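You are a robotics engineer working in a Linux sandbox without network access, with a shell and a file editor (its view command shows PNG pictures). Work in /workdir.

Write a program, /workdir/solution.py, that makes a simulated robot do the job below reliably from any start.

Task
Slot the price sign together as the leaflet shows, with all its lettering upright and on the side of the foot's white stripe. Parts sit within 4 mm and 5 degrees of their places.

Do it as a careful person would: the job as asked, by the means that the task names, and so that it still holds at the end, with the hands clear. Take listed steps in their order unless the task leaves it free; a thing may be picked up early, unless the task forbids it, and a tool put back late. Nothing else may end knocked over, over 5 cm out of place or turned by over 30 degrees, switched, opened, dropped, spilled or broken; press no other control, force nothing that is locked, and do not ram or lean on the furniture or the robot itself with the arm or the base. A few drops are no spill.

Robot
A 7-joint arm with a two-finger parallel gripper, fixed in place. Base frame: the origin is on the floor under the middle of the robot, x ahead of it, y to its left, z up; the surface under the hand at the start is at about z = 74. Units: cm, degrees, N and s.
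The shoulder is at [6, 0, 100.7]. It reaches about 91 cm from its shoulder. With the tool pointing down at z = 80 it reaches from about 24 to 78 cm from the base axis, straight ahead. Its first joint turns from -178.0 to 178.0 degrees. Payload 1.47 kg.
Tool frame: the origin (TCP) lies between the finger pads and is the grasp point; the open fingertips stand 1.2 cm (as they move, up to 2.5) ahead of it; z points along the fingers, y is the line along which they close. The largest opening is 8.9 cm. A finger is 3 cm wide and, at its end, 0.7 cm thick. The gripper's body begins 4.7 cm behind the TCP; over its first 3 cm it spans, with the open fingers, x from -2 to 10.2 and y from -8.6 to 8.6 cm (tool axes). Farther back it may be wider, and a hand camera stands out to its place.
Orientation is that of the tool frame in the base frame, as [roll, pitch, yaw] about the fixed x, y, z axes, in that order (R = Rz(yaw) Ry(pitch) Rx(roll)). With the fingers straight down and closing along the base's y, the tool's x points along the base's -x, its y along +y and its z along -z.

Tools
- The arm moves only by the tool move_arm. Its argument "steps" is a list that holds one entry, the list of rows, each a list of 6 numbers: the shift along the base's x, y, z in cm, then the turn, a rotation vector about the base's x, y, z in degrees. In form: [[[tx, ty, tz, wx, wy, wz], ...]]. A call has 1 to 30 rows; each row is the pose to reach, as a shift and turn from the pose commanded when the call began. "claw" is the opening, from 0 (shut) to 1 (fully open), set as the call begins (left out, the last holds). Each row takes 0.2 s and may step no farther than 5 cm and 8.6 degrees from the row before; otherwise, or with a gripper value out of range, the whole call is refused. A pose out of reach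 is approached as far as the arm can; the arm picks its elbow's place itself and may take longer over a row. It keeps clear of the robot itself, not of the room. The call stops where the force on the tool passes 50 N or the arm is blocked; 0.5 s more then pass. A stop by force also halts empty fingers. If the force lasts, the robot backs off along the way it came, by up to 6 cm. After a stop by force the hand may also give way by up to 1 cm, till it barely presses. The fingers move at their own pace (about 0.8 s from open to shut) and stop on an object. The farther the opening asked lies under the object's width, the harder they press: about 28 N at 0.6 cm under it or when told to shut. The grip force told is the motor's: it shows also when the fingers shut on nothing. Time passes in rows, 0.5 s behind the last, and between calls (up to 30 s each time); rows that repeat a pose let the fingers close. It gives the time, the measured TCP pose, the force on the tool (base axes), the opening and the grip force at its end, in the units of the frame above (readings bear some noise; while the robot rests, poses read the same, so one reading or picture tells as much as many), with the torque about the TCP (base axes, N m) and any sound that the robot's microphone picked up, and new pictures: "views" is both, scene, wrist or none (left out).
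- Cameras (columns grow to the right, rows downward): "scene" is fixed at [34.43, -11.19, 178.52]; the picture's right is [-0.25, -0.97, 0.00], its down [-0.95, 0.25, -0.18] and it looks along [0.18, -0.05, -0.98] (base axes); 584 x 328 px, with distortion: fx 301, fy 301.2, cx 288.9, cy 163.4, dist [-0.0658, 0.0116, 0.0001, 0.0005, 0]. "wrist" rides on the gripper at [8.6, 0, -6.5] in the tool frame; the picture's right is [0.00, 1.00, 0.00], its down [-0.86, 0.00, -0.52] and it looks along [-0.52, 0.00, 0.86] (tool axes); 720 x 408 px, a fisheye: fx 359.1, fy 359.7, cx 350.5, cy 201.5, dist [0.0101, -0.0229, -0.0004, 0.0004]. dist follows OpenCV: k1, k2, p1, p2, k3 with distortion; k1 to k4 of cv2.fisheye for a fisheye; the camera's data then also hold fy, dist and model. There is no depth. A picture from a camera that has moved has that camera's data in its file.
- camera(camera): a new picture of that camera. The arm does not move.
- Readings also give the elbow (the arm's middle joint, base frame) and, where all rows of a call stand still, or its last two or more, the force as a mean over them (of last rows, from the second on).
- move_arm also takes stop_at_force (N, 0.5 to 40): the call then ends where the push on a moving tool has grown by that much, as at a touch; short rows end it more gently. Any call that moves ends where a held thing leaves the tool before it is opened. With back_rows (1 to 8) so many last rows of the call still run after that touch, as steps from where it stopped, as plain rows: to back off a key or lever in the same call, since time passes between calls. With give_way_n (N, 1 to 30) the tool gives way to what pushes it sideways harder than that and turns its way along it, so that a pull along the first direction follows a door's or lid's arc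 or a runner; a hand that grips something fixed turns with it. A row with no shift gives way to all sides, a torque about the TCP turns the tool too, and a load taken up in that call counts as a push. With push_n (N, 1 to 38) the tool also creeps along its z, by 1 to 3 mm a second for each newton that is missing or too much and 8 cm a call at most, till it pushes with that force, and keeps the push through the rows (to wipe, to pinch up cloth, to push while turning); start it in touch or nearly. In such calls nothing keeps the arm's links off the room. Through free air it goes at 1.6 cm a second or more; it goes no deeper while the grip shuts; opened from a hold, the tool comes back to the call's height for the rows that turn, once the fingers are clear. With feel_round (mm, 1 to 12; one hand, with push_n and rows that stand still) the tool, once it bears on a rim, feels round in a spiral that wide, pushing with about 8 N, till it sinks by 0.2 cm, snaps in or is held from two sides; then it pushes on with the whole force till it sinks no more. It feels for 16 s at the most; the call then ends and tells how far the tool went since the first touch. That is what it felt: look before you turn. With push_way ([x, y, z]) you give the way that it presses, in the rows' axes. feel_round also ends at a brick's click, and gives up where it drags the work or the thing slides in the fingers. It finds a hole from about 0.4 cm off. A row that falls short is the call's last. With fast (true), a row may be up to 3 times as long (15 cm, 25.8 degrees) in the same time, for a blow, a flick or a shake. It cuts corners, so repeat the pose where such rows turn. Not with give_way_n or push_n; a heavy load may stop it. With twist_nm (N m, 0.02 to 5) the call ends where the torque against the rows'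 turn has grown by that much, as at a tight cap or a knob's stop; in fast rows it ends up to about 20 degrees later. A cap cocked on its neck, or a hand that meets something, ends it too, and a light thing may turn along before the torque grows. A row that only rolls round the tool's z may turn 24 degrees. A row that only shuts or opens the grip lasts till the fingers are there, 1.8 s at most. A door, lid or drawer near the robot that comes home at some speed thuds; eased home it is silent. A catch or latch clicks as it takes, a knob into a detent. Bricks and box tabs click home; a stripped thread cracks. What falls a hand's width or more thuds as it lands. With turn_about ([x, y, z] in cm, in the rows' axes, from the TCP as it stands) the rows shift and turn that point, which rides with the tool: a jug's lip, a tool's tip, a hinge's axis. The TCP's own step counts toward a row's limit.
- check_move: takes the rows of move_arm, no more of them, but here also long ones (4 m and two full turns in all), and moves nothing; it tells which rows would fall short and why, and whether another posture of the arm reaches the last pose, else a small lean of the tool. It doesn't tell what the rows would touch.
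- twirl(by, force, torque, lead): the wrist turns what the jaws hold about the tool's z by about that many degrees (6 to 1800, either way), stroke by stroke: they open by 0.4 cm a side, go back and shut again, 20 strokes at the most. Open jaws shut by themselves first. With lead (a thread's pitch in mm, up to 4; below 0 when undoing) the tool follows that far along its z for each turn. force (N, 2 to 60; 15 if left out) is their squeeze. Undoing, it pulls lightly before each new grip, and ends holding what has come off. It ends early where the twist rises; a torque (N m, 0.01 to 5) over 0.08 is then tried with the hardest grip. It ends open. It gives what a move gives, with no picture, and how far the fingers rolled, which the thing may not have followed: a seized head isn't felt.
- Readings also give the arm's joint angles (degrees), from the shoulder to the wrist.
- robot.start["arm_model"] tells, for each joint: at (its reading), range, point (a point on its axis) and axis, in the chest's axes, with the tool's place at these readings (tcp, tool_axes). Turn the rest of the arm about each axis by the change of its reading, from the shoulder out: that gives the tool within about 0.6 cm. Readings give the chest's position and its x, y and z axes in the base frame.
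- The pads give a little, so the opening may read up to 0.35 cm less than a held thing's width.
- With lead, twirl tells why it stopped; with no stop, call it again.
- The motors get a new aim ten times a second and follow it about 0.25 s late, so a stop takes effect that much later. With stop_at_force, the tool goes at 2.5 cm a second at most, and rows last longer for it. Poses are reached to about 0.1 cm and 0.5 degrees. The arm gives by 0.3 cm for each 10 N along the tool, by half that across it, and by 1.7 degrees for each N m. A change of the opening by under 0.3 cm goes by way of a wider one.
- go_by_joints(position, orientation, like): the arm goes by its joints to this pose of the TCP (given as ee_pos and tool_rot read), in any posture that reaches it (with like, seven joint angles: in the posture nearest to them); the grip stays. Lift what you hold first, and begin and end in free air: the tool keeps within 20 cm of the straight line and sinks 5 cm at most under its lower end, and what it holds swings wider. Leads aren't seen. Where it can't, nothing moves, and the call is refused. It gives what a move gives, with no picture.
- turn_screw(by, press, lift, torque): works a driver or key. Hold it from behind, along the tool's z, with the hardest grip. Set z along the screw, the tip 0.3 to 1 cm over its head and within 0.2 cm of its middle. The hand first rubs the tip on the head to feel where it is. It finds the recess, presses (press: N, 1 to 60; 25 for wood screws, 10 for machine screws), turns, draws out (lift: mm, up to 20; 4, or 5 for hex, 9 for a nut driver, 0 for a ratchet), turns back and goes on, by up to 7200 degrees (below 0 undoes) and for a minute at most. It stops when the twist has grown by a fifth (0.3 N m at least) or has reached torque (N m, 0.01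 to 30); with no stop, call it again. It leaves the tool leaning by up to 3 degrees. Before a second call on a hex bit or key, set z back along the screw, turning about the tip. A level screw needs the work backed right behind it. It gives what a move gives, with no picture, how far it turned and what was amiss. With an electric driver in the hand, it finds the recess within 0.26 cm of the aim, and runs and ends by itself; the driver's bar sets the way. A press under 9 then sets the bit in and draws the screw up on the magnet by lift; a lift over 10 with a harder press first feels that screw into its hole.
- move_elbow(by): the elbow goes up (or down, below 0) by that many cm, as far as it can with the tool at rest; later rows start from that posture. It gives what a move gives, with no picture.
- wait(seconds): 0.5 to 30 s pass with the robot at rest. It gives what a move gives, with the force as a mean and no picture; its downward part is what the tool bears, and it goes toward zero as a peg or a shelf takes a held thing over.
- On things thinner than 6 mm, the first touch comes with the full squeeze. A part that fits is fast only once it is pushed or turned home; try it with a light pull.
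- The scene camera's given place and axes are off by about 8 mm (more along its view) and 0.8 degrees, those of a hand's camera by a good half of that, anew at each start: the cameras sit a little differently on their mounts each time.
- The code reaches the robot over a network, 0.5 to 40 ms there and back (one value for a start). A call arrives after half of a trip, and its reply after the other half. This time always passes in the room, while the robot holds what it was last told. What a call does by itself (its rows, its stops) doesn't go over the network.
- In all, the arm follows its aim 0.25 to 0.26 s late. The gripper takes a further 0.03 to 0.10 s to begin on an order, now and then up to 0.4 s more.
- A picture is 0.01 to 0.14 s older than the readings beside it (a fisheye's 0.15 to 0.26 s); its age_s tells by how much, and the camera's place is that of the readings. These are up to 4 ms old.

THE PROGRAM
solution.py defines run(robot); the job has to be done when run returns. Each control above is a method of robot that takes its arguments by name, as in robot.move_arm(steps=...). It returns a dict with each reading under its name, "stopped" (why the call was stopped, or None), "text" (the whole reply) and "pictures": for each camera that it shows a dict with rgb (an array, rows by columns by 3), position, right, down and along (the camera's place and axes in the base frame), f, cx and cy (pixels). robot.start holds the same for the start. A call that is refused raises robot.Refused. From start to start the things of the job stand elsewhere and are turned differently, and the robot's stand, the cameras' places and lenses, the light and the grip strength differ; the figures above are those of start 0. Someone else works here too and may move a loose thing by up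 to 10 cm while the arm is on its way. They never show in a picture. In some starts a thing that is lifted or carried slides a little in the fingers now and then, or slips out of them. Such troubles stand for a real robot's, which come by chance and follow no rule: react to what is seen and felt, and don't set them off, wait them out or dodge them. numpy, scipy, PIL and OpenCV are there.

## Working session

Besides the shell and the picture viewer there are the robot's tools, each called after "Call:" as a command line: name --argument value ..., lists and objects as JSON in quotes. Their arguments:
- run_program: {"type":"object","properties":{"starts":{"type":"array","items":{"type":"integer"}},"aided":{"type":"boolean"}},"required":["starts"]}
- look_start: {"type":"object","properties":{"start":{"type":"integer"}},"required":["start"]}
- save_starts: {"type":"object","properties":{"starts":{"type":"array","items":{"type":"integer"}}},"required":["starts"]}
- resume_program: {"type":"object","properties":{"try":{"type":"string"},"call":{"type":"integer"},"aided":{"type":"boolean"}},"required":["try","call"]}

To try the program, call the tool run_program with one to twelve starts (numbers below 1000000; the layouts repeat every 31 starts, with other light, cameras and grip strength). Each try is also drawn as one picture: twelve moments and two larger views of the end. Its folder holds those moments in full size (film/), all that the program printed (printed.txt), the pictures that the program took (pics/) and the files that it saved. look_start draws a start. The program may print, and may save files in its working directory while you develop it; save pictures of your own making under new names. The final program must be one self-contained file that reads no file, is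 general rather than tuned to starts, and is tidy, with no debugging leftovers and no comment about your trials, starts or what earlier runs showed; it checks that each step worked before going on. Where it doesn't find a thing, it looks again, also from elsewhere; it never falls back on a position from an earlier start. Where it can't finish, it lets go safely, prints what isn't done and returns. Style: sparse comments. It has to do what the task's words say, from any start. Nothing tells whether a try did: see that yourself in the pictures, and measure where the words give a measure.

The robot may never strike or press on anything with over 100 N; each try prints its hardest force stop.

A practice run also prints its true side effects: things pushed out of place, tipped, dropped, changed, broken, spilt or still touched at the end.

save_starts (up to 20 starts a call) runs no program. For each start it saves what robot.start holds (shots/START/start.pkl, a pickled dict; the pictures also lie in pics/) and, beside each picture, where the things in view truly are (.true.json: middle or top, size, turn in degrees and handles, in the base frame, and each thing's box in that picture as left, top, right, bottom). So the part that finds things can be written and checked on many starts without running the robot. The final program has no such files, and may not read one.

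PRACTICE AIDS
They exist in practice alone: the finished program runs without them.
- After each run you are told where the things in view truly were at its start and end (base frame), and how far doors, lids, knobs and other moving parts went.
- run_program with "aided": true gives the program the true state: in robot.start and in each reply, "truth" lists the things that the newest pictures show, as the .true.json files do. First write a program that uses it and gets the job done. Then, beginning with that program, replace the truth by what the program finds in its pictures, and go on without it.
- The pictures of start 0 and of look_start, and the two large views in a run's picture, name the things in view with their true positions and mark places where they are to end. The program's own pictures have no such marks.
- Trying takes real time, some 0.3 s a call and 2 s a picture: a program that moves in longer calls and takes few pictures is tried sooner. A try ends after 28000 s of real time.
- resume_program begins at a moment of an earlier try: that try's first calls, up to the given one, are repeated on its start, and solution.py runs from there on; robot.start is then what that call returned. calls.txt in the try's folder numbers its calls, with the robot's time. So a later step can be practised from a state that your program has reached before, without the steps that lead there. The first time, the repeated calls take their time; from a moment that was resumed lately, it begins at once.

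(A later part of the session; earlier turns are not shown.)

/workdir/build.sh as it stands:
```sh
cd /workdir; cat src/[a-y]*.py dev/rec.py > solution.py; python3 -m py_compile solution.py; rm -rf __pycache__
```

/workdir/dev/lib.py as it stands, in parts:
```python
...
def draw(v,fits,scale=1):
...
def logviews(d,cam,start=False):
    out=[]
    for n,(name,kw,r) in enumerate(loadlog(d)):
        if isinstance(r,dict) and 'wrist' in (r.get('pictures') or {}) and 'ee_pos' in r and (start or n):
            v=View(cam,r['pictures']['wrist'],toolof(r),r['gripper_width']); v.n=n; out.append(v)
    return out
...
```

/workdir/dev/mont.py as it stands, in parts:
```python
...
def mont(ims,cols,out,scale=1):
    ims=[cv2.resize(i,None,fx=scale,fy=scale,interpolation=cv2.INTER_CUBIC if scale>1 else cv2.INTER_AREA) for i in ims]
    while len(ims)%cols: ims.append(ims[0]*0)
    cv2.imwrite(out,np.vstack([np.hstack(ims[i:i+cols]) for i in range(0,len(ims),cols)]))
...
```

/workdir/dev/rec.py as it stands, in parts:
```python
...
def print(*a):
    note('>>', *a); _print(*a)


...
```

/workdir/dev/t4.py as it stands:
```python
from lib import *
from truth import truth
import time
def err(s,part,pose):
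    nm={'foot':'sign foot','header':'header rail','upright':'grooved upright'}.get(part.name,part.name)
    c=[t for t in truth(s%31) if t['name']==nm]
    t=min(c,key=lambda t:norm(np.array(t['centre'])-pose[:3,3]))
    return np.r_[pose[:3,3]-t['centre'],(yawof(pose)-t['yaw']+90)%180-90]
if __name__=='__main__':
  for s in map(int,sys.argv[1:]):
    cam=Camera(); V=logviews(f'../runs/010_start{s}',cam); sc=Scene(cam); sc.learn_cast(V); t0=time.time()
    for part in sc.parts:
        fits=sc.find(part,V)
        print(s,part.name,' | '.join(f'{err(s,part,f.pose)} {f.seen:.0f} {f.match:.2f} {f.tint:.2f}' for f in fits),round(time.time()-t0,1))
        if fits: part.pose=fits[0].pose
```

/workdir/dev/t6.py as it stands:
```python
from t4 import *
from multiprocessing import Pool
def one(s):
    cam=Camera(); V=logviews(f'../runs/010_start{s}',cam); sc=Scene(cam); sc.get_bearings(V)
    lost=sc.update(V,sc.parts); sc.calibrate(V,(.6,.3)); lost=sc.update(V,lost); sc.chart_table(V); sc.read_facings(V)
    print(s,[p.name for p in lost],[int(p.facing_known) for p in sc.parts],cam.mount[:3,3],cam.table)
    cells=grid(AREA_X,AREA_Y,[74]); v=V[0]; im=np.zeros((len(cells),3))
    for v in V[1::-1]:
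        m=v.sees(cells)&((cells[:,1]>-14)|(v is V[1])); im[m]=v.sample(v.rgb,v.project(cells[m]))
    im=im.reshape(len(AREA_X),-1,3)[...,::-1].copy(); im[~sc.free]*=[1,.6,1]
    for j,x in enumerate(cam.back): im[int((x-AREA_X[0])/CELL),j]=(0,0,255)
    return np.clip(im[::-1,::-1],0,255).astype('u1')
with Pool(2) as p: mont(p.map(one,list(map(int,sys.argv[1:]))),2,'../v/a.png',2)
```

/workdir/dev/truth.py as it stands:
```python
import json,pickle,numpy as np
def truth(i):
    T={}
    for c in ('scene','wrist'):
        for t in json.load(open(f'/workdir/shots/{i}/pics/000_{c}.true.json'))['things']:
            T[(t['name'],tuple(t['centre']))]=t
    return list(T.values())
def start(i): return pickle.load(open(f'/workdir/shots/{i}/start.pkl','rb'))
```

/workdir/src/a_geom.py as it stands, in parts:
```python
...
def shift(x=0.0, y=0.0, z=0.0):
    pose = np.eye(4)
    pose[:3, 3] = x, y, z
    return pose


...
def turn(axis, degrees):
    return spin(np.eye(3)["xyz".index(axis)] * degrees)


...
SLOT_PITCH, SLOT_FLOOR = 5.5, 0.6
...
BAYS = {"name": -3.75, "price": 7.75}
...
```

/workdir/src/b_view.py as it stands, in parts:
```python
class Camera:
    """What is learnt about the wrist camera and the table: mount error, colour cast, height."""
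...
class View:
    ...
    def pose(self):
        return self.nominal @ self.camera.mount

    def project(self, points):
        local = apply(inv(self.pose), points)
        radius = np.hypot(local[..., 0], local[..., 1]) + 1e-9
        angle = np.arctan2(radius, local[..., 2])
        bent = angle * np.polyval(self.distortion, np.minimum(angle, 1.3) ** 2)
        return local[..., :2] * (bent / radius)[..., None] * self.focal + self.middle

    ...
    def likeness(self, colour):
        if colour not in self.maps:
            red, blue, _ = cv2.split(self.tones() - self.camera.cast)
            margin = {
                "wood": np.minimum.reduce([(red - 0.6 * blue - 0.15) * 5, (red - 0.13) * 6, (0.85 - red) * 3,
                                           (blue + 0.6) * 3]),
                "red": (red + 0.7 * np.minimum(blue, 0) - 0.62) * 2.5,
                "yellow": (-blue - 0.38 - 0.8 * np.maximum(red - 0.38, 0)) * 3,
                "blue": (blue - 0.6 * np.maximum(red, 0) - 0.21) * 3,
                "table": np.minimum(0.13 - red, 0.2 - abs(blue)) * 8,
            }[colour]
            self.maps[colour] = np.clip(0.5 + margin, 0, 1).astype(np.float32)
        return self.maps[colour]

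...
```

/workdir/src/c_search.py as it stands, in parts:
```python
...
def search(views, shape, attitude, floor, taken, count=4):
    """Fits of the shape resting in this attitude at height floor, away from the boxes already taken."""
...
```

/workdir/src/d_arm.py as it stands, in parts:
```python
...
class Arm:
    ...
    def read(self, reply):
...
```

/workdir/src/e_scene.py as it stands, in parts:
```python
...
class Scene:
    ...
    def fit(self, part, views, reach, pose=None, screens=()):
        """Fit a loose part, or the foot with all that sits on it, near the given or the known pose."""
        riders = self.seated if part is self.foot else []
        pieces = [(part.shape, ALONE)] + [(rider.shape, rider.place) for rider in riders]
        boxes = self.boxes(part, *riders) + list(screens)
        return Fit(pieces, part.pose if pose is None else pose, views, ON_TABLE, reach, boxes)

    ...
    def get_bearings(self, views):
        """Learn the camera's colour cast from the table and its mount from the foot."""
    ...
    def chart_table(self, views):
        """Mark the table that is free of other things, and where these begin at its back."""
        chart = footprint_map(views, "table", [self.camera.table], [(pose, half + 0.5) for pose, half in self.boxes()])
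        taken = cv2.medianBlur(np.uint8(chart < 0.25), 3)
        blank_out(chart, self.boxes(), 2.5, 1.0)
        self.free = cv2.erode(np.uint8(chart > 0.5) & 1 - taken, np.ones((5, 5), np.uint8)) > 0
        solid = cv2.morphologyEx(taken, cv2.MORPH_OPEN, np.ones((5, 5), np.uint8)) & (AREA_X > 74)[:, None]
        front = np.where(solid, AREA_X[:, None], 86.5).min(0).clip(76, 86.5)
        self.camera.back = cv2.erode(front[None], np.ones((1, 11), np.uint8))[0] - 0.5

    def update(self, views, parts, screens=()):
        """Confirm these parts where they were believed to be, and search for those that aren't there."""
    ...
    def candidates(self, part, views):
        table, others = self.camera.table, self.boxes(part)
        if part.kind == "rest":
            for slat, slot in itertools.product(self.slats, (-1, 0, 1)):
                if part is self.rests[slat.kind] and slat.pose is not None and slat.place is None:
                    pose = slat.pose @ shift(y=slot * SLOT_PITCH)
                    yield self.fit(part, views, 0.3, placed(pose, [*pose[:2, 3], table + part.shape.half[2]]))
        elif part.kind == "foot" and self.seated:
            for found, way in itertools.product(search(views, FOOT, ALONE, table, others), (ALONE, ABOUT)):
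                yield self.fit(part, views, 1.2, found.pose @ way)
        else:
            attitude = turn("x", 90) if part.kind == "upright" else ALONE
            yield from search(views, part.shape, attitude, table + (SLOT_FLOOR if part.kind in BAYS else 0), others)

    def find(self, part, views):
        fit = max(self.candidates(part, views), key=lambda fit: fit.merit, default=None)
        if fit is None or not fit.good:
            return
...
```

View /workdir/v/a.png

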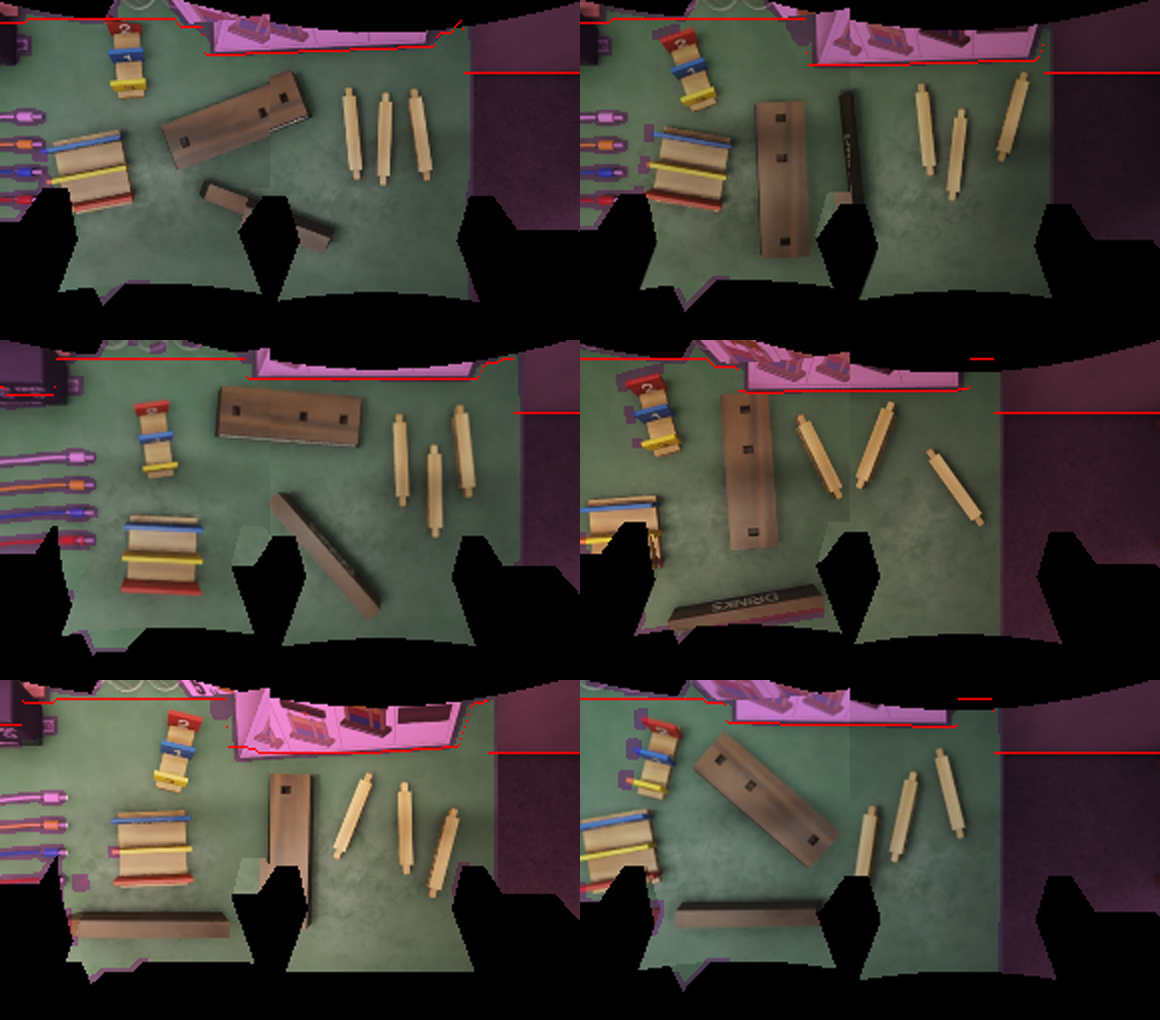

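```bash
cd /workdir && sed -i 's/(AREA_X > 74)/(AREA_X > 72)/; s/.clip(76, 86.5)/.clip(73, 86.5)/' src/e_scene.py && cd dev && python3 -c "
from t4 import *
s=30
cam=Camera(); V=logviews(f'../runs/010_start{s}',cam); sc=Scene(cam); sc.get_bearings(V)
lost=sc.update(V,sc.parts)
p=lost[0]
for f in sc.candidates(p,V): print(err(s,p,f.pose),f.seen,f.match,f.tint)
t=[t for t in truth(s) if t['name']==p.name][0]
f=sc.fit(p,V,.4,shift(*t['centre'])@turn('z',t['yaw'])); print(err(s,p,f.pose),f.seen,f.match,f.tint)
ims=[]
for v in (V[0],V[2]):
    u=v.project(f.pose[:3,3]).astype(int); u=np.clip(u,[100,50],[620,358]); sl=np.s_[(u[1]-50)*4:(u[1]+50)*4,(u[0]-100)*4:(u[0]+100)*4]
    ims+=[draw(v,[f],4)[sl],cv2.resize(np.dstack([v.likeness('yellow')*255]*3).astype('u1'),None,fx=4,fy=4)[sl]]
mont(ims,2,'../v/a.png',.8)
"
```

```text
[ 0.35 -0.76  0.07 -3.9 ] 571.9999999899804 0.29533538064551645 0.6911681294441223
[ 0.15 -6.5   0.07 -4.27] 651.9999999905739 0.294003923338007 0.4966384172439575
[ 0.42  3.36  0.07 -3.4 ] 500.99999999085566 0.1397591982323725 0.43695491552352905
[ 0.11 -7.6   0.07 -3.12] 684.999999990406 0.07801722822259985 0.40500253438949585
[-0.09  0.05  0.    0.38] 579.9999999897807 0.684704889672592 0.6478102803230286
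```

View /workdir/v/a.png

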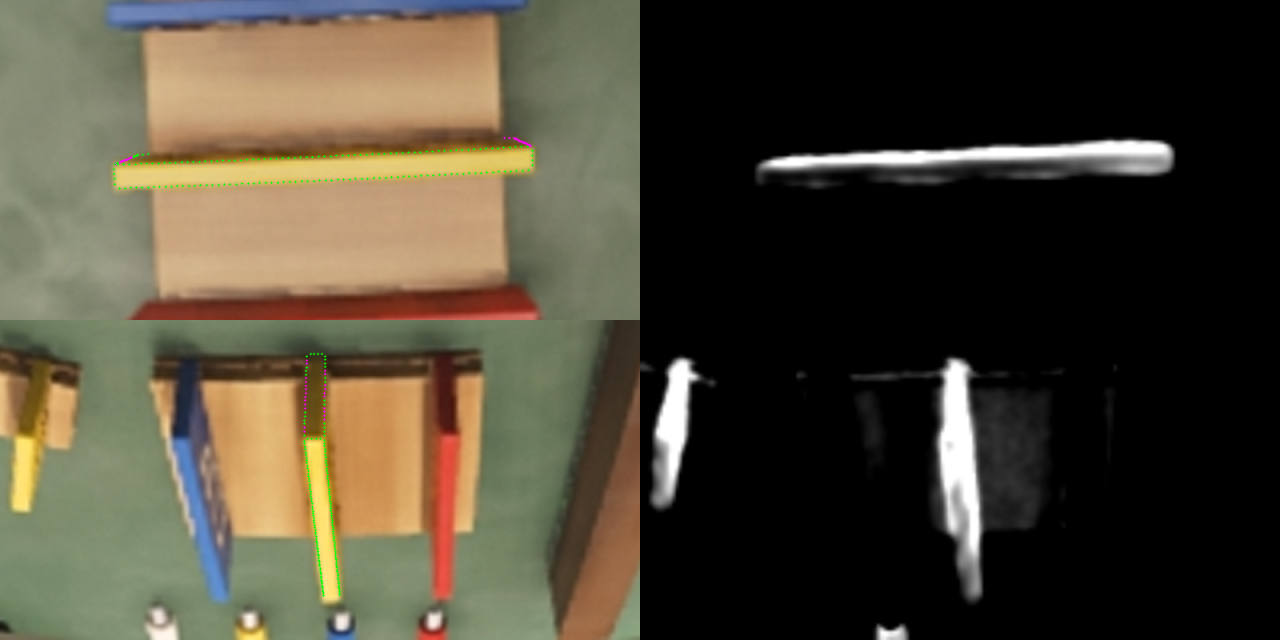

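```bash
cd /workdir && python3 - <<'EOF'
p='src/b_view.py'; s=open(p).read()
s=s.replace('''"yellow": (-blue - 0.38 - 0.8 * np.maximum(red - 0.38, 0)) * 3,''','''"yellow": (-blue - np.maximum(red, 0.22) - 0.02) * 4,''')
open(p,'w').write(s)
p='src/e_scene.py'; s=open(p).read()
s=s.replace('''            yield from search(views, part.shape, attitude, table + (SLOT_FLOOR if part.kind in BAYS else 0), others)
''','''            yield from search(views, part.shape, attitude, table + (SLOT_FLOOR if part.kind in BAYS else 0), others)
            for slat, slot in itertools.product(self.slats, (-2, -1, 1, 2)):
                if slat.kind == part.kind and slat.pose is not None and slat.place is None:
                    yield self.fit(part, views, 0.3, slat.pose @ shift(y=slot * SLOT_PITCH))
''')
open(p,'w').write(s)
EOF
cd dev; export OMP_NUM_THREADS=1 OPENBLAS_NUM_THREADS=1; python3 t6.py 14 27 30 22; cd ..; sh build.sh
```

```text
14 [] [1, 0, 0, 0, 0, 0, 0, 1, 1, 1, 1, 1, 1] [ 0.1  -0.41  0.35] 74.03334484591929
30 [] [1, 0, 0, 0, 0, 0, 0, 1, 1, 0, 1, 1, 1] [-0.07  0.39 -1.28] 73.96333733723364
27 ['red name slat'] [1, 0, 0, 0, 0, 0, 0, 1, 1, 0, 1, 1, 1] [-0.01  0.31  0.22] 74.06395367080982
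22 [] [1, 0, 0, 0, 0, 0, 0, 1, 1, 1, 1, 1, 1] [-0.39 -0.11  0.82] 73.96787309456886
```

Call:
run_program --starts '[1,2,8,17]' --aided true

```text
start 1: the program ran to its end; ended at 294 s after 152 calls; force stops 0; side effects: none; picture: runs/013_start1/film.png
truly, at the start (base frame, cm): sign foot middle [61.7, -22.1, 75.4], turned -77.0 degrees; grooved upright middle [66.4, -43.3, 75.1], turned -95.0 degrees; grooved upright middle [56.2, -48.9, 75.1], turned -87.0 degrees; grooved upright middle [57.8, -59.9, 75.1], turned -77.0 degrees; blue name slat middle [60.1, 3.9, 76.9], turned -81.0 degrees; red name slat middle [49.3, 2.2, 76.9], turned -81.0 degrees; yellow name slat middle [54.7, 3.0, 76.9], turned -81.0 degrees; blue price slat middle [72.3, -0.7, 76.9], turned -91.0 degrees; red price slat middle [77.8, -0.8, 76.9], turned -91.0 degrees; yellow price slat middle [66.8, -0.7, 76.9], turned -91.0 degrees; header rail middle [45.1, -27.2, 76.2], turned -105.0 degrees; name slat rest middle [54.7, 3.0, 74.8], turned -81.0 degrees; price slat rest middle [72.3, -0.7, 74.8], turned -91.0 degrees; red line plug middle [50.0, 18.4, 74.8], turned -18.0 degrees; blue line plug middle [55.4, 18.4, 74.8], turned -18.0 degrees; yellow line plug middle [60.8, 18.4, 74.8], turned -18.0 degrees
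truly, at the end (base frame, cm): sign foot middle [61.6, -22.1, 75.4], turned -77.0 degrees; grooved upright middle [64.2, -33.3, 83.8], turned 103.0 degrees; grooved upright middle [62.5, -26.0, 83.8], turned 103.0 degrees; grooved upright middle [59.0, -10.9, 83.8], turned 103.0 degrees; blue name slat middle [60.1, 3.9, 76.9], turned -81.0 degrees; red name slat middle [49.3, 2.2, 76.9], turned -81.0 degrees; yellow name slat middle [54.7, 3.0, 76.9], turned -81.0 degrees; blue price slat middle [72.3, -0.7, 76.9], turned -91.0 degrees; red price slat middle [77.8, -0.8, 76.9], turned -91.0 degrees; yellow price slat middle [66.8, -0.7, 76.9], turned -91.0 degrees; header rail middle [45.1, -27.2, 76.2], turned -105.0 degrees; name slat rest middle [54.7, 3.0, 74.8], turned -81.0 degrees; price slat rest middle [72.3, -0.7, 74.8], turned -91.0 degrees; yellow line plug middle [60.8, 18.4, 74.8], turned -18.0 degrees; blue line plug middle [55.4, 18.4, 74.8], turned -18.0 degrees; white line plug middle [66.2, 18.4, 74.8], turned -18.0 degrees
Trouble: the upright is no longer where it was 102.2
Trouble: the upright is no longer where it was 130.8
Trouble: the arm found no way 
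Trouble: the blue name slat is no longer where it was 293.6
calls 153 real 404 cpu 77

start 2: the program ran to its end; ended at 644 s after 379 calls; force stops 0; side effects: sign price is still touched; picture: runs/013_start2/film.png
truly, at the start (base frame, cm): sign foot middle [70.8, -19.1, 75.4], turned 89.0 degrees; grooved upright middle [62.1, -41.4, 75.1], turned -90.0 degrees; grooved upright middle [56.3, -46.5, 75.1], turned -95.0 degrees; grooved upright middle [58.0, -56.2, 75.1], turned -83.0 degrees; blue name slat middle [60.1, 6.1, 76.9], turned -70.0 degrees; red name slat middle [49.8, 2.4, 76.9], turned -70.0 degrees; yellow name slat middle [54.9, 4.3, 76.9], turned -70.0 degrees; blue price slat middle [74.2, 2.6, 76.9], turned -102.0 degrees; red price slat middle [79.6, 1.5, 76.9], turned -102.0 degrees; yellow price slat middle [68.9, 3.8, 76.9], turned -102.0 degrees; header rail middle [54.6, -23.1, 76.2], turned 106.0 degrees; name slat rest middle [54.9, 4.3, 74.8], turned -70.0 degrees; price slat rest middle [74.2, 2.6, 74.8], turned -102.0 degrees; red line plug middle [50.0, 23.4, 74.8], turned -18.0 degrees
truly, at the end (base frame, cm): sign foot middle [67.4, -17.9, 75.4], turned 89.0 degrees; grooved upright middle [67.2, -29.8, 83.8], turned 89.0 degrees; grooved upright middle [67.6, -6.4, 83.8], turned 89.0 degrees; grooved upright middle [67.5, -13.6, 83.8], turned 89.0 degrees; blue name slat middle [67.3, -21.2, 82.4], turned 88.0 degrees; red name slat middle [49.8, 2.4, 76.9], turned -70.0 degrees; yellow name slat middle [54.9, 4.3, 76.9], turned -70.0 degrees; blue price slat middle [67.5, -11.3, 95.5], turned 89.0 degrees; red price slat middle [79.7, 1.4, 76.9], turned -102.0 degrees; header rail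 middle [54.6, -23.1, 76.2], turned 106.0 degrees; price slat rest middle [74.3, 2.6, 74.8], turned -102.0 degrees; plastic cup middle [91.5, -6.0, 80.4], turned 90.0 degrees; name slat rest middle [54.9, 4.3, 74.8], turned -70.0 degrees; plastic cup middle [91.3, 1.7, 80.4], turned 130.0 degrees; price sign leaflet middle [92.1, -32.7, 87.3], turned -90.0 degrees; plastic cup middle [91.1, 9.4, 80.4], turned 170.0 degrees
Trouble: the fingers met something on the way to the upright 122.9
Trouble: the blue price slat would not go in 453.1
Trouble: the blue price slat would not go in 546.6
Trouble: the blue price slat would not go in 644.3
calls 380 real 891 cpu 130

start 8: the program ran to its end; ended at 672 s after 363 calls; force stops 0; side effects: none; picture: runs/013_start8/film.png
truly, at the start (base frame, cm): sign foot middle [65.2, -7.6, 75.4], turned -69.0 degrees; grooved upright middle [62.8, -31.0, 75.1], turned -85.0 degrees; grooved upright middle [61.7, -37.1, 75.1], turned -92.0 degrees; grooved upright middle [62.6, -43.9, 75.1], turned -82.0 degrees; blue name slat middle [60.8, 21.6, 76.9], turned -79.0 degrees; red name slat middle [49.9, 19.6, 76.9], turned -79.0 degrees; yellow name slat middle [55.3, 20.6, 76.9], turned -79.0 degrees; blue price slat middle [77.1, 13.8, 76.9], turned -86.0 degrees; red price slat middle [82.6, 14.2, 76.9], turned -86.0 degrees; yellow price slat middle [71.6, 13.4, 76.9], turned -86.0 degrees; header rail middle [47.4, -13.7, 76.2], turned -111.0 degrees
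truly, at the end (base frame, cm): sign foot middle [65.2, -7.6, 75.4], turned -69.0 degrees; grooved upright middle [69.4, -18.3, 83.8], turned 111.0 degrees; grooved upright middle [61.1, 3.2, 83.8], turned 111.0 degrees; grooved upright middle [66.7, -11.3, 83.8], turned 111.0 degrees; blue name slat middle [63.8, -4.0, 79.1], turned -69.0 degrees; red name slat middle [63.9, -4.0, 83.7], turned -69.0 degrees; yellow name slat middle [63.9, -4.1, 88.3], turned -69.0 degrees; blue price slat middle [68.0, -14.9, 79.1], turned -69.0 degrees; red price slat middle [68.0, -14.9, 83.7], turned -70.0 degrees; yellow price slat middle [68.1, -14.9, 88.3], turned -69.0 degrees; header rail middle [51.4, -39.9, 75.5], turned -17.0 degrees; name slat rest middle [55.2, 20.6, 74.8], turned -79.0 degrees; red line plug middle [50.0, 33.4, 74.8], turned -18.0 degrees; blue line plug middle [55.4, 33.4, 74.8], turned -18.0 degrees; yellow line plug middle [60.8, 33.4, 74.8], turned -18.0 degrees; white line plug middle [66.2, 33.4, 74.8], turned -18.0 degrees
Trouble: the arm was stopped: the held thing left the tool; the commanded pose is now the measured one 512.3
Trouble: the header is no longer where it was 565.3
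Trouble: the header is not to be found 618.8
Trouble: the header is not to be found 671.6
calls 364 real 859 cpu 140

start 17: the program crashed; ended at 1058 s after 462 calls; force stops 0; side effects: none; picture: runs/013_start17/film.png
truly, at the start (base frame, cm): sign foot middle [60.0, -17.3, 75.4], turned -89.0 degrees; grooved upright middle [57.6, -38.3, 75.1], turned -81.0 degrees; grooved upright middle [57.4, -47.1, 75.1], turned -89.0 degrees; grooved upright middle [60.0, -52.7, 75.1], turned -84.0 degrees; blue name slat middle [49.5, -1.4, 76.9], turned -98.0 degrees; red name slat middle [38.6, 0.1, 76.9], turned -98.0 degrees; yellow name slat middle [44.0, -0.7, 76.9], turned -98.0 degrees; blue price slat middle [74.7, 5.9, 76.9], turned -76.0 degrees; red price slat middle [80.0, 7.3, 76.9], turned -76.0 degrees; yellow price slat middle [69.4, 4.6, 76.9], turned -76.0 degrees; header rail middle [38.4, -28.2, 76.2], turned 61.0 degrees; name slat rest middle [44.0, -0.7, 74.8], turned -98.0 degrees
truly, at the end (base frame, cm): sign foot middle [60.0, -17.3, 75.4], turned -89.0 degrees; grooved upright middle [60.1, -21.7, 83.8], turned 91.0 degrees; grooved upright middle [60.2, -29.1, 83.8], turned 91.0 degrees; grooved upright middle [60.1, -5.9, 83.8], turned 91.0 degrees; blue name slat middle [60.0, -13.7, 79.1], turned -89.0 degrees; red name slat middle [60.1, -13.9, 83.7], turned -90.0 degrees; yellow name slat middle [60.2, -14.1, 88.3], turned -91.0 degrees; blue price slat middle [60.1, -25.2, 79.2], turned -89.0 degrees; red price slat middle [60.1, -25.4, 83.7], turned -89.0 degrees; yellow price slat middle [60.1, -25.6, 88.3], turned -89.0 degrees; header rail middle [64.5, -0.2, 76.3], turned -3.0 degrees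; name slat rest middle [44.0, -0.7, 74.8], turned -98.0 degrees; price slat rest middle [75.0, 6.2, 74.8], turned -77.0 degrees; plastic cup middle [91.3, 1.7, 80.4], turned 130.0 degrees; plastic cup middle [91.5, -6.0, 80.4], turned 90.0 degrees; yellow line plug middle [60.8, 23.4, 74.8], turned -18.0 degrees
Trouble: the blue name slat would not go in 276.1
Trouble: the red name slat is no longer where it was 381.8
Trouble: the header would not go in 1036.7
calls 463 real 1572 cpu 364
Traceback (most recent call last):
  File "solution.py", line 1296, in run
    self.install(*self.steps[len(self.scene.seated)])
    ~~~~~~~~~~~~^^^^^^^^^^^^^^^^^^^^^^^^^^^^^^^^^^^^^
  File "solution.py", line 1277, in install
    goal = self.put(lambda: seat_goals(part, scene.foot.pose, place))
  File "solution.py", line 1125, in put
    raise Trouble(f"the {part.name} would not go in")
<run_path>.Trouble: the header would not go in

During handling of the above exception, another exception occurred:

Traceback (most recent call last):
  File "solution.py", line 1355, in run
    _run(rec)
    ~~~~^^^^^
  File "solution.py", line 1308, in run
    Job(robot).run()
    ~~~~~~~~~~~~~~^^
  File "solution.py", line 1302, in run
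    self.recover()
    ~~~~~~~~~~~~^^
  File "solution.py", line 1289, in recover
    self.survey()
    ~~~~~~~~~~~^^
  File "solution.py", line 974, in survey
    views = [self.look_from(*stop) for stop in tour]
             ~~~~~~~~~~~~~~^^^^^^^
  File "solution.py", line 964, in look_from
    return self.arm.travel(tool, opening=None if self.held else WIDE, look=True)
           ~~~~~~~~~~~~~~~^^^^^^^^^^^^^^^^^^^^^^^^^^^^^^^^^^^^^^^^^^^^^^^^^^^^^^
  File "solution.py", line 624, in travel
    self.swing(joints)
    ~~~~~~~~~~^^^^^^^^
  File "solution.py", line 600, in swing
    raise Trouble("the arm was stopped: " + self.stopped)
<run_path>.Trouble: the arm was stopped: the held thing left the tool; the commanded pose is now the measured one
```

```bash
cd /workdir && grep -v '^   #' runs/013_start8/trace.txt | grep -v '^survey' | cut -c1-150 | head -150
```

```text
sign cost 0
plan upright 0.64 [ 0.   -0.71  0.71] [-0.    1.89 -4.  ] [0. 0. 0.] 4.8 [ -57.95   48.19   14.03   90.77   61.37   31.21 -110.34]
hover [-0.06 -0.03 -0.  ] 0.052491825427048326
held upright [-0.    0.01 -0.06  0.18 -0.49 -0.16] [0.04 0.01 0.06 0.21 0.53 0.22] 119 0.83 1.00
bias [-0.    0.01 -0.06] [ 0.18 -0.49 -0.16]
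held upright [-0.28 -0.02  0.04  0.06  0.19 -0.05] [0.04 0.01 0.06 0.21 0.48 0.22] 126 0.81 1.00
SLID 0.284049579896686 0.20662751415067357
sign [-0.04  0.03  0.    0.   -0.   -0.13] [0.02 0.03 0.   0.   0.   0.09] 73 1.00 0.99
lower [ 0.05 -0.04  1.43] [-0.1 -0.9 -0.5] True
  push [-0.46  0.2  -0.11]
lower [ 0.12 -0.01  0.74] [-2.1  0.1  2.4] False
lower [0.2  0.02 0.03] [ 0.2 -0.7  0.1] True
inspect upright [ 0.01  0.01  0.07  0.35 -0.06  0.68] 242 0.61 1.00 [65.31 -7.59 75.54] -69.1
sign cost 0
plan upright 1.95 [ 0.   -0.71  0.71] [-0.    1.89 -4.  ] [0. 0. 0.] 4.8 [ -55.8    50.11    7.18   96.77 -100.04  -31.82   51.75]
hover [-0.08 -0.06 -0.  ] 0.053246708681721294
held upright [ 0.01  0.02 -0.16 -0.15 -1.14  0.16] [0.04 0.01 0.06 0.21 0.54 0.22] 119 0.86 1.00
bias [ 0.01  0.02 -0.16] [-0.15 -1.14  0.16]
held upright [-0.25  0.03  0.17  0.17  0.58 -0.17] [0.05 0.01 0.06 0.21 0.56 0.22] 112 0.84 1.00
SLID 0.30075259942533544 0.6285230191739993
sign [-0.06  0.03  0.    0.    0.   -0.16] [0.01 0.01 0.   0.   0.   0.09] 243 0.78 1.00
lower [0.02 0.04 1.31] [ 0.  -0.2 -1.7] True
  push [-0.69 -0.72 -0.17]
lower [ 0.06  0.05 -0.1 ] [ 0.9 -0.6  0.4] True
inspect upright [-0.01  0.01  0.01  0.23 -0.04 -0.23] 178 0.87 1.00 [65.29 -7.56 75.54] -69.1
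sign cost 0
plan upright 1.34 [ 0.   -0.71  0.71] [-0.    1.89 -4.  ] [0. 0. 0.] 4.8 [-86.45  54.85  47.49 116.47 -12.47  -5.86 -48.59]
hover [-0.09 -0.06 -0.  ] 0.00037651980842151345
held upright [-0.    0.05 -0.04  0.02 -0.24 -0.02] [0.04 0.01 0.06 0.21 0.55 0.22] 112 0.94 1.00
bias [-0.    0.05 -0.04] [ 0.02 -0.24 -0.02]
held upright [ 0.28 -0.03 -0.11 -0.11  8.63  0.11] [0.04 0.01 0.06 0.21 0.47 0.22] 128 0.80 1.00
SLID 0.31952425614625585 0.6537176171550656
sign [-0.01 -0.03  0.    0.   -0.   -0.08] [0.02 0.02 0.   0.   0.   0.12] 238 0.94 1.00
lower [-0.06 -0.06  1.15] [ 0.3  0.1 -1.2] False
lower [ 0.08 -0.    0.06] [ 0.2  0.  -0.1] True
inspect upright [ 0.03 -0.03  0.   -0.28 -0.38  0.13] 233 0.98 1.00 [65.29 -7.55 75.54] -69.0
sign cost 0
plan blue name slat 0.28 [ 0.  0. -1.] [0.  0.  3.1] [0. 0. 0.] 3.2 [ 24.22  34.06  -3.06  98.1    2.31  47.89 -80.66]
hover [ 0.07 -0.08 -0.  ] 0.11704819823163365
held blue name slat [-0.01  0.08  0.02  0.76  0.16  0.11] [0.01 0.01 0.06 0.13 0.24 0.05] 152 0.85 1.00
bias [-0.01  0.08  0.02] [0.76 0.16 0.11]
held blue name slat [-0.02  0.03  0.03 -0.03  0.    0.  ] [0.01 0.01 0.06 0.12 0.24 0.05] 149 0.85 0.99
sign [ 0.09 -0.16 -0.    0.   -0.   -0.13] [0.01 0.01 0.   0.   0.   0.06] 158 0.78 0.96
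lower [ 0.   -0.03 15.16] [ 0.2  0.1 -1. ] False
lower [-0.04  0.12  5.11] [-0.3  0.3 -0.4] False
lower [ 0.01 -0.03  4.43] [-0.1 -0.1  0. ] False
inspect blue name slat [-0.01  0.02 -0.02  1.59  0.06  0.14] 191 1.00 0.84 [65.3  -7.54 75.54] -69.0
sign cost 0
plan blue price slat 1.21 [-0.  0. -1.] [0.  0.  3.1] [5. 0. 0.] 3.4000000000000004 [ 17.97  60.43 -13.51  54.2   12.61  61.59  91.92]
hover [ 0.03  0.21 -0.  ] 0.24237807795755736
held blue price slat [ 0.08  0.    0.02  0.06 -0.54 -0.17] [0.03 0.01 0.04 0.15 0.29 0.13] 116 0.75 1.00
bias [0.08 0.   0.02] [ 0.06 -0.54 -0.17]
held blue price slat [ 0.02 -0.05 -0.01  0.01  0.78  0.16] [0.03 0.01 0.03 0.15 0.25 0.15] 93 0.85 1.00
SLID 0.05798098642997928 0.7956886311228838
sign [-0.03  0.1   0.   -0.   -0.   -0.12] [0.01 0.01 0.   0.   0.   0.04] 464 0.43 1.00
held blue price slat [ 0.01  0.01 -0.02 -0.08  0.08  0.05] [0.03 0.01 0.03 0.15 0.27 0.14] 94 0.83 1.00
sign [-0.01  0.07  0.   -0.   -0.    0.07] [0.01 0.01 0.   0.   0.   0.04] 460 0.47 1.00
held blue price slat [-0.03  0.02 -0.03 -0.03 -0.04  0.07] [0.03 0.01 0.03 0.15 0.26 0.13] 96 0.81 1.00
sign [-0.03  0.05  0.   -0.   -0.    0.04] [0.01 0.01 0.   0.   0.   0.04] 459 0.67 0.98
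lower [ 0.01 -0.12 15.92] [-0.7 -0.4  0.8] True
held blue price slat [-0.03  0.01 -0.01  0.02 -0.11  0.11] [0.03 0.01 0.03 0.14 0.27 0.14] 94 0.86 1.00
sign [-0.01  0.08  0.   -0.   -0.   -0.14] [0.01 0.01 0.   0.   0.   0.04] 471 0.59 0.99
lower [-0.01  0.07 15.22] [-0.2  0.4 -0.4] False
lower [-0.15  0.04  5.13] [ 0.5 -0.3 -0.8] False
lower [-0.08  0.01  4.63] [-0.3 -0.5 -0.4] False
inspect blue price slat [ 0.    0.01 -0.    1.9   0.08 -0.06] 78 1.00 0.97 [65.24 -7.56 75.54] -69.1
sign cost 0
plan red name slat 0.34 [ 0.  0. -1.] [0.  0.  3.1] [0. 0. 0.] 3.2 [ 27.07  16.93  -3.06 125.46   1.46  37.64 -77.89]
hover [ 0.08 -0.06  0.  ] 0.027179335742907436
held red name slat [-0.01  0.11 -0.16  0.48 -0.   -0.  ] [0.01 0.01 0.06 0.14 0.23 0.06] 143 0.83 0.99
bias [-0.01  0.11 -0.16] [ 0.48 -0.   -0.  ]
held red name slat [-0.01 -0.04  0.22  0.12 -0.    0.16] [0.01 0.01 0.05 0.14 0.26 0.04] 157 0.82 0.91
SLID 0.2265601898014163 0.20227964179765454
sign [ 0.1  -0.16 -0.   -0.    0.   -0.06] [0.01 0.01 0.   0.   0.   0.06] 158 0.78 0.97
lower [-0.06 -0.05 10.61] [-0.3  0.5 -0.2] False
lower [-0.03  0.    0.6 ] [-0.8 -0.5 -0.4] False
lower [-0.02 -0.02 -0.24] [0.1 0.4 0.3] True
inspect red name slat [ 0.01  0.03  0.02  1.95 -0.4   0.  ] 183 0.99 0.76 [65.27 -7.52 75.54] -69.1
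sign cost 0
plan red price slat 2.8 [ 0.    0.57 -0.82] [0.  0.  1.9] [0. 0. 0.] 8.5 [ 27.93  59.76 -22.23  74.45  35.    15.86 -13.45]
hover [-0.04 -0.01 -0.  ] 0.06824112624440273
held red price slat [-0.11 -0.01  0.02  0.01 -1.67  0.15] [0.04 0.02 0.03 0.2  0.2  0.24] 142 0.46 0.94
held red price slat [ 0.32  0.02  0.66 -0.22 21.42  0.04] [0.04 0.02 0.05 0.19 0.42 0.23] 124 0.67 1.00
SLID 0.236732948475631 1.4400701036291776
lower [-0.13 -0.32  0.64] [0.7 0.5 0. ] True
  push [ 0.49 -0.01 -0.06]
lower [-0.25 -0.23 -0.32] [-0.6  0.1  1.1] True
plan red price slat 0.37 [-0.  0. -1.] [0.  0.  3.1] [0. 0. 0.] 3.2 [ 34.1   17.04 -10.21 125.46   4.86  37.85  99.55]
hover [-0.22 -0.14 -0.  ] 0.44446317407856967
held red price slat [ -1.17  -0.01   0.37  -0.22 -22.7   -0.15] [0.04 0.01 0.04 0.19 1.92 0.13] 116 0.61 1.00
bias [-0.08 -0.01  0.17] [-0.19 -2.7  -0.19]
held red price slat [ -1.14  -0.03   0.13  -0.43 -17.85   0.02] [0.03 0.01 0.03 0.16 0.23 0.13] 97 0.80 0.99
SLID 0.06353004462403838 2.1947407423617475
sign [-0.01 -0.06 -0.   -0.   -0.   -0.07] [0.01 0.01 0.   0.   0.   0.04] 493 0.86 0.97
lower [ 0.02  0.16 10.6 ] [-0.7 -0.1 -0.2] False
lower [-0.23  0.05  0.8 ] [-0.4  0.  -0.5] False
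lower [ 0.06  0.15 -0.  ] [-0.9 -0.5  0.8] True
inspect red price slat [-0.    0.02  0.02  1.72 -0.23  0.15] 78 1.00 0.81 [65.33 -7.53 75.54] -68.9
sign cost 0
plan yellow name slat 0.17 [-0.  0. -1.] [0.  0.  3.1] [0. 0. 0.] 3.2 [ 33.49  25.67 -11.58 112.53   7.4   42.49  96.72]
hover [-0.2  -0.03  0.  ] 0.312714334641988
held yellow name slat [ 0.44 -0.03  0.09 -0.61  7.68 -0.03] [0.01 0.01 0.06 0.14 0.25 0.05] 157 0.85 0.94
bias [ 0.   -0.03  0.06] [-0.61 -0.32  0.01]
held yellow name slat [ 0.02  0.01 -0.04  0.26  0.38 -0.  ] [0.01 0.01 0.06 0.12 0.24 0.04] 166 0.83 0.95
sign [-0.05 -0.07 -0.   -0.   -0.   -0.33] [0.01 0.02 0.   0.   0.   0.09] 132 0.78 0.99
lower [ 0.09 -0.01  6.09] [ 0.4 -0.2 -0.6] False
lower [ 0.05 -0.16  0.69] [-0.9  0.7 -0.4] False
lower [ 0.13  0.   -0.03] [ 0.7 -0.9  1. ] True
inspect yellow name slat [ 0.    0.03  0.06  3.16 -0.14 -0.15] 193 0.95 0.99 [65.35 -7.51 75.54] -69.0
sign cost 0
plan yellow price slat 0.17 [-0.  0. -1.] [0.  0.  3.1] [0. 0. 0.] 3.2 [ 19.68  51.18 -12.84  69.55  11.48  60.48  91.09]
hover [0.09 0.15 0.  ] 0.6146345479945227
held yellow price slat [-0.01 -0.05  0.05 -0.24 -1.45  0.28] [0.03 0.01 0.03 0.16 0.24 0.14] 94 0.88 0.90
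bias [-0.01 -0.05  0.05] [-0.24 -1.45  0.28]
held yellow price slat [ 0.04  0.04 -0.03 -0.08  0.73 -0.06] [0.03 0.01 0.03 0.15 0.24 0.14] 97 0.81 0.99
SLID 0.06266946441699024 0.7395560818614914
sign [-0.08 -0.08  0.   -0.    0.   -0.21] [0.01 0.01 0.   0.   0.   0.04] 507 0.81 0.95
lower [-0.1  -0.04  6.1 ] [ 0.1  0.3 -0.1] False
lower [-0.16 -0.12  0.89] [-0.1 -0.3 -1.3] False
lower [-0.02 -0.08  0.01] [-0.7  0.1  0.8] True
inspect yellow price slat [-0.    0.03 -0.    2.93 -0.03  0.05] 78 1.00 0.99 [65.35 -7.51 75.54] -68.9
sign cost 0
plan header 0.19 [-0.  0. -1.] [0.  0.  1.8] [0. 0. 0.] 5.4 [-10.09  12.94  -7.93 135.88   3.41  31.34  89.97]
hover [0.03 0.   0.  ] 0.029447159358019174
held header [ 0.01 -0.01 -0.07 -0.    0.1   0.06] [0.99 0.01 0.02 0.3  0.27 0.07] 60 0.85 0.98
bias [ 0.01 -0.01 -0.07] [-0.    0.1   0.06]
held header [-0.   -0.01  0.   -0.   -0.08 -0.05] [1.   0.01 0.03 0.3  0.26 0.06] 52 0.88 0.99
sign [0. 0. 0. 0. 0. 0.] [3. 3. 0. 0. 0. 6.] 0 0.00 0.00
>> Trouble: the arm was stopped: the held thing left the tool; the commanded pose is now the measured one 512.3
sign cost 0
>> Trouble: the header is no longer where it was 565.3
sign cost 0
>> Trouble: the header is not to be found 618.8
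sign cost 0
>> Trouble: the header is not to be found 671.6
```

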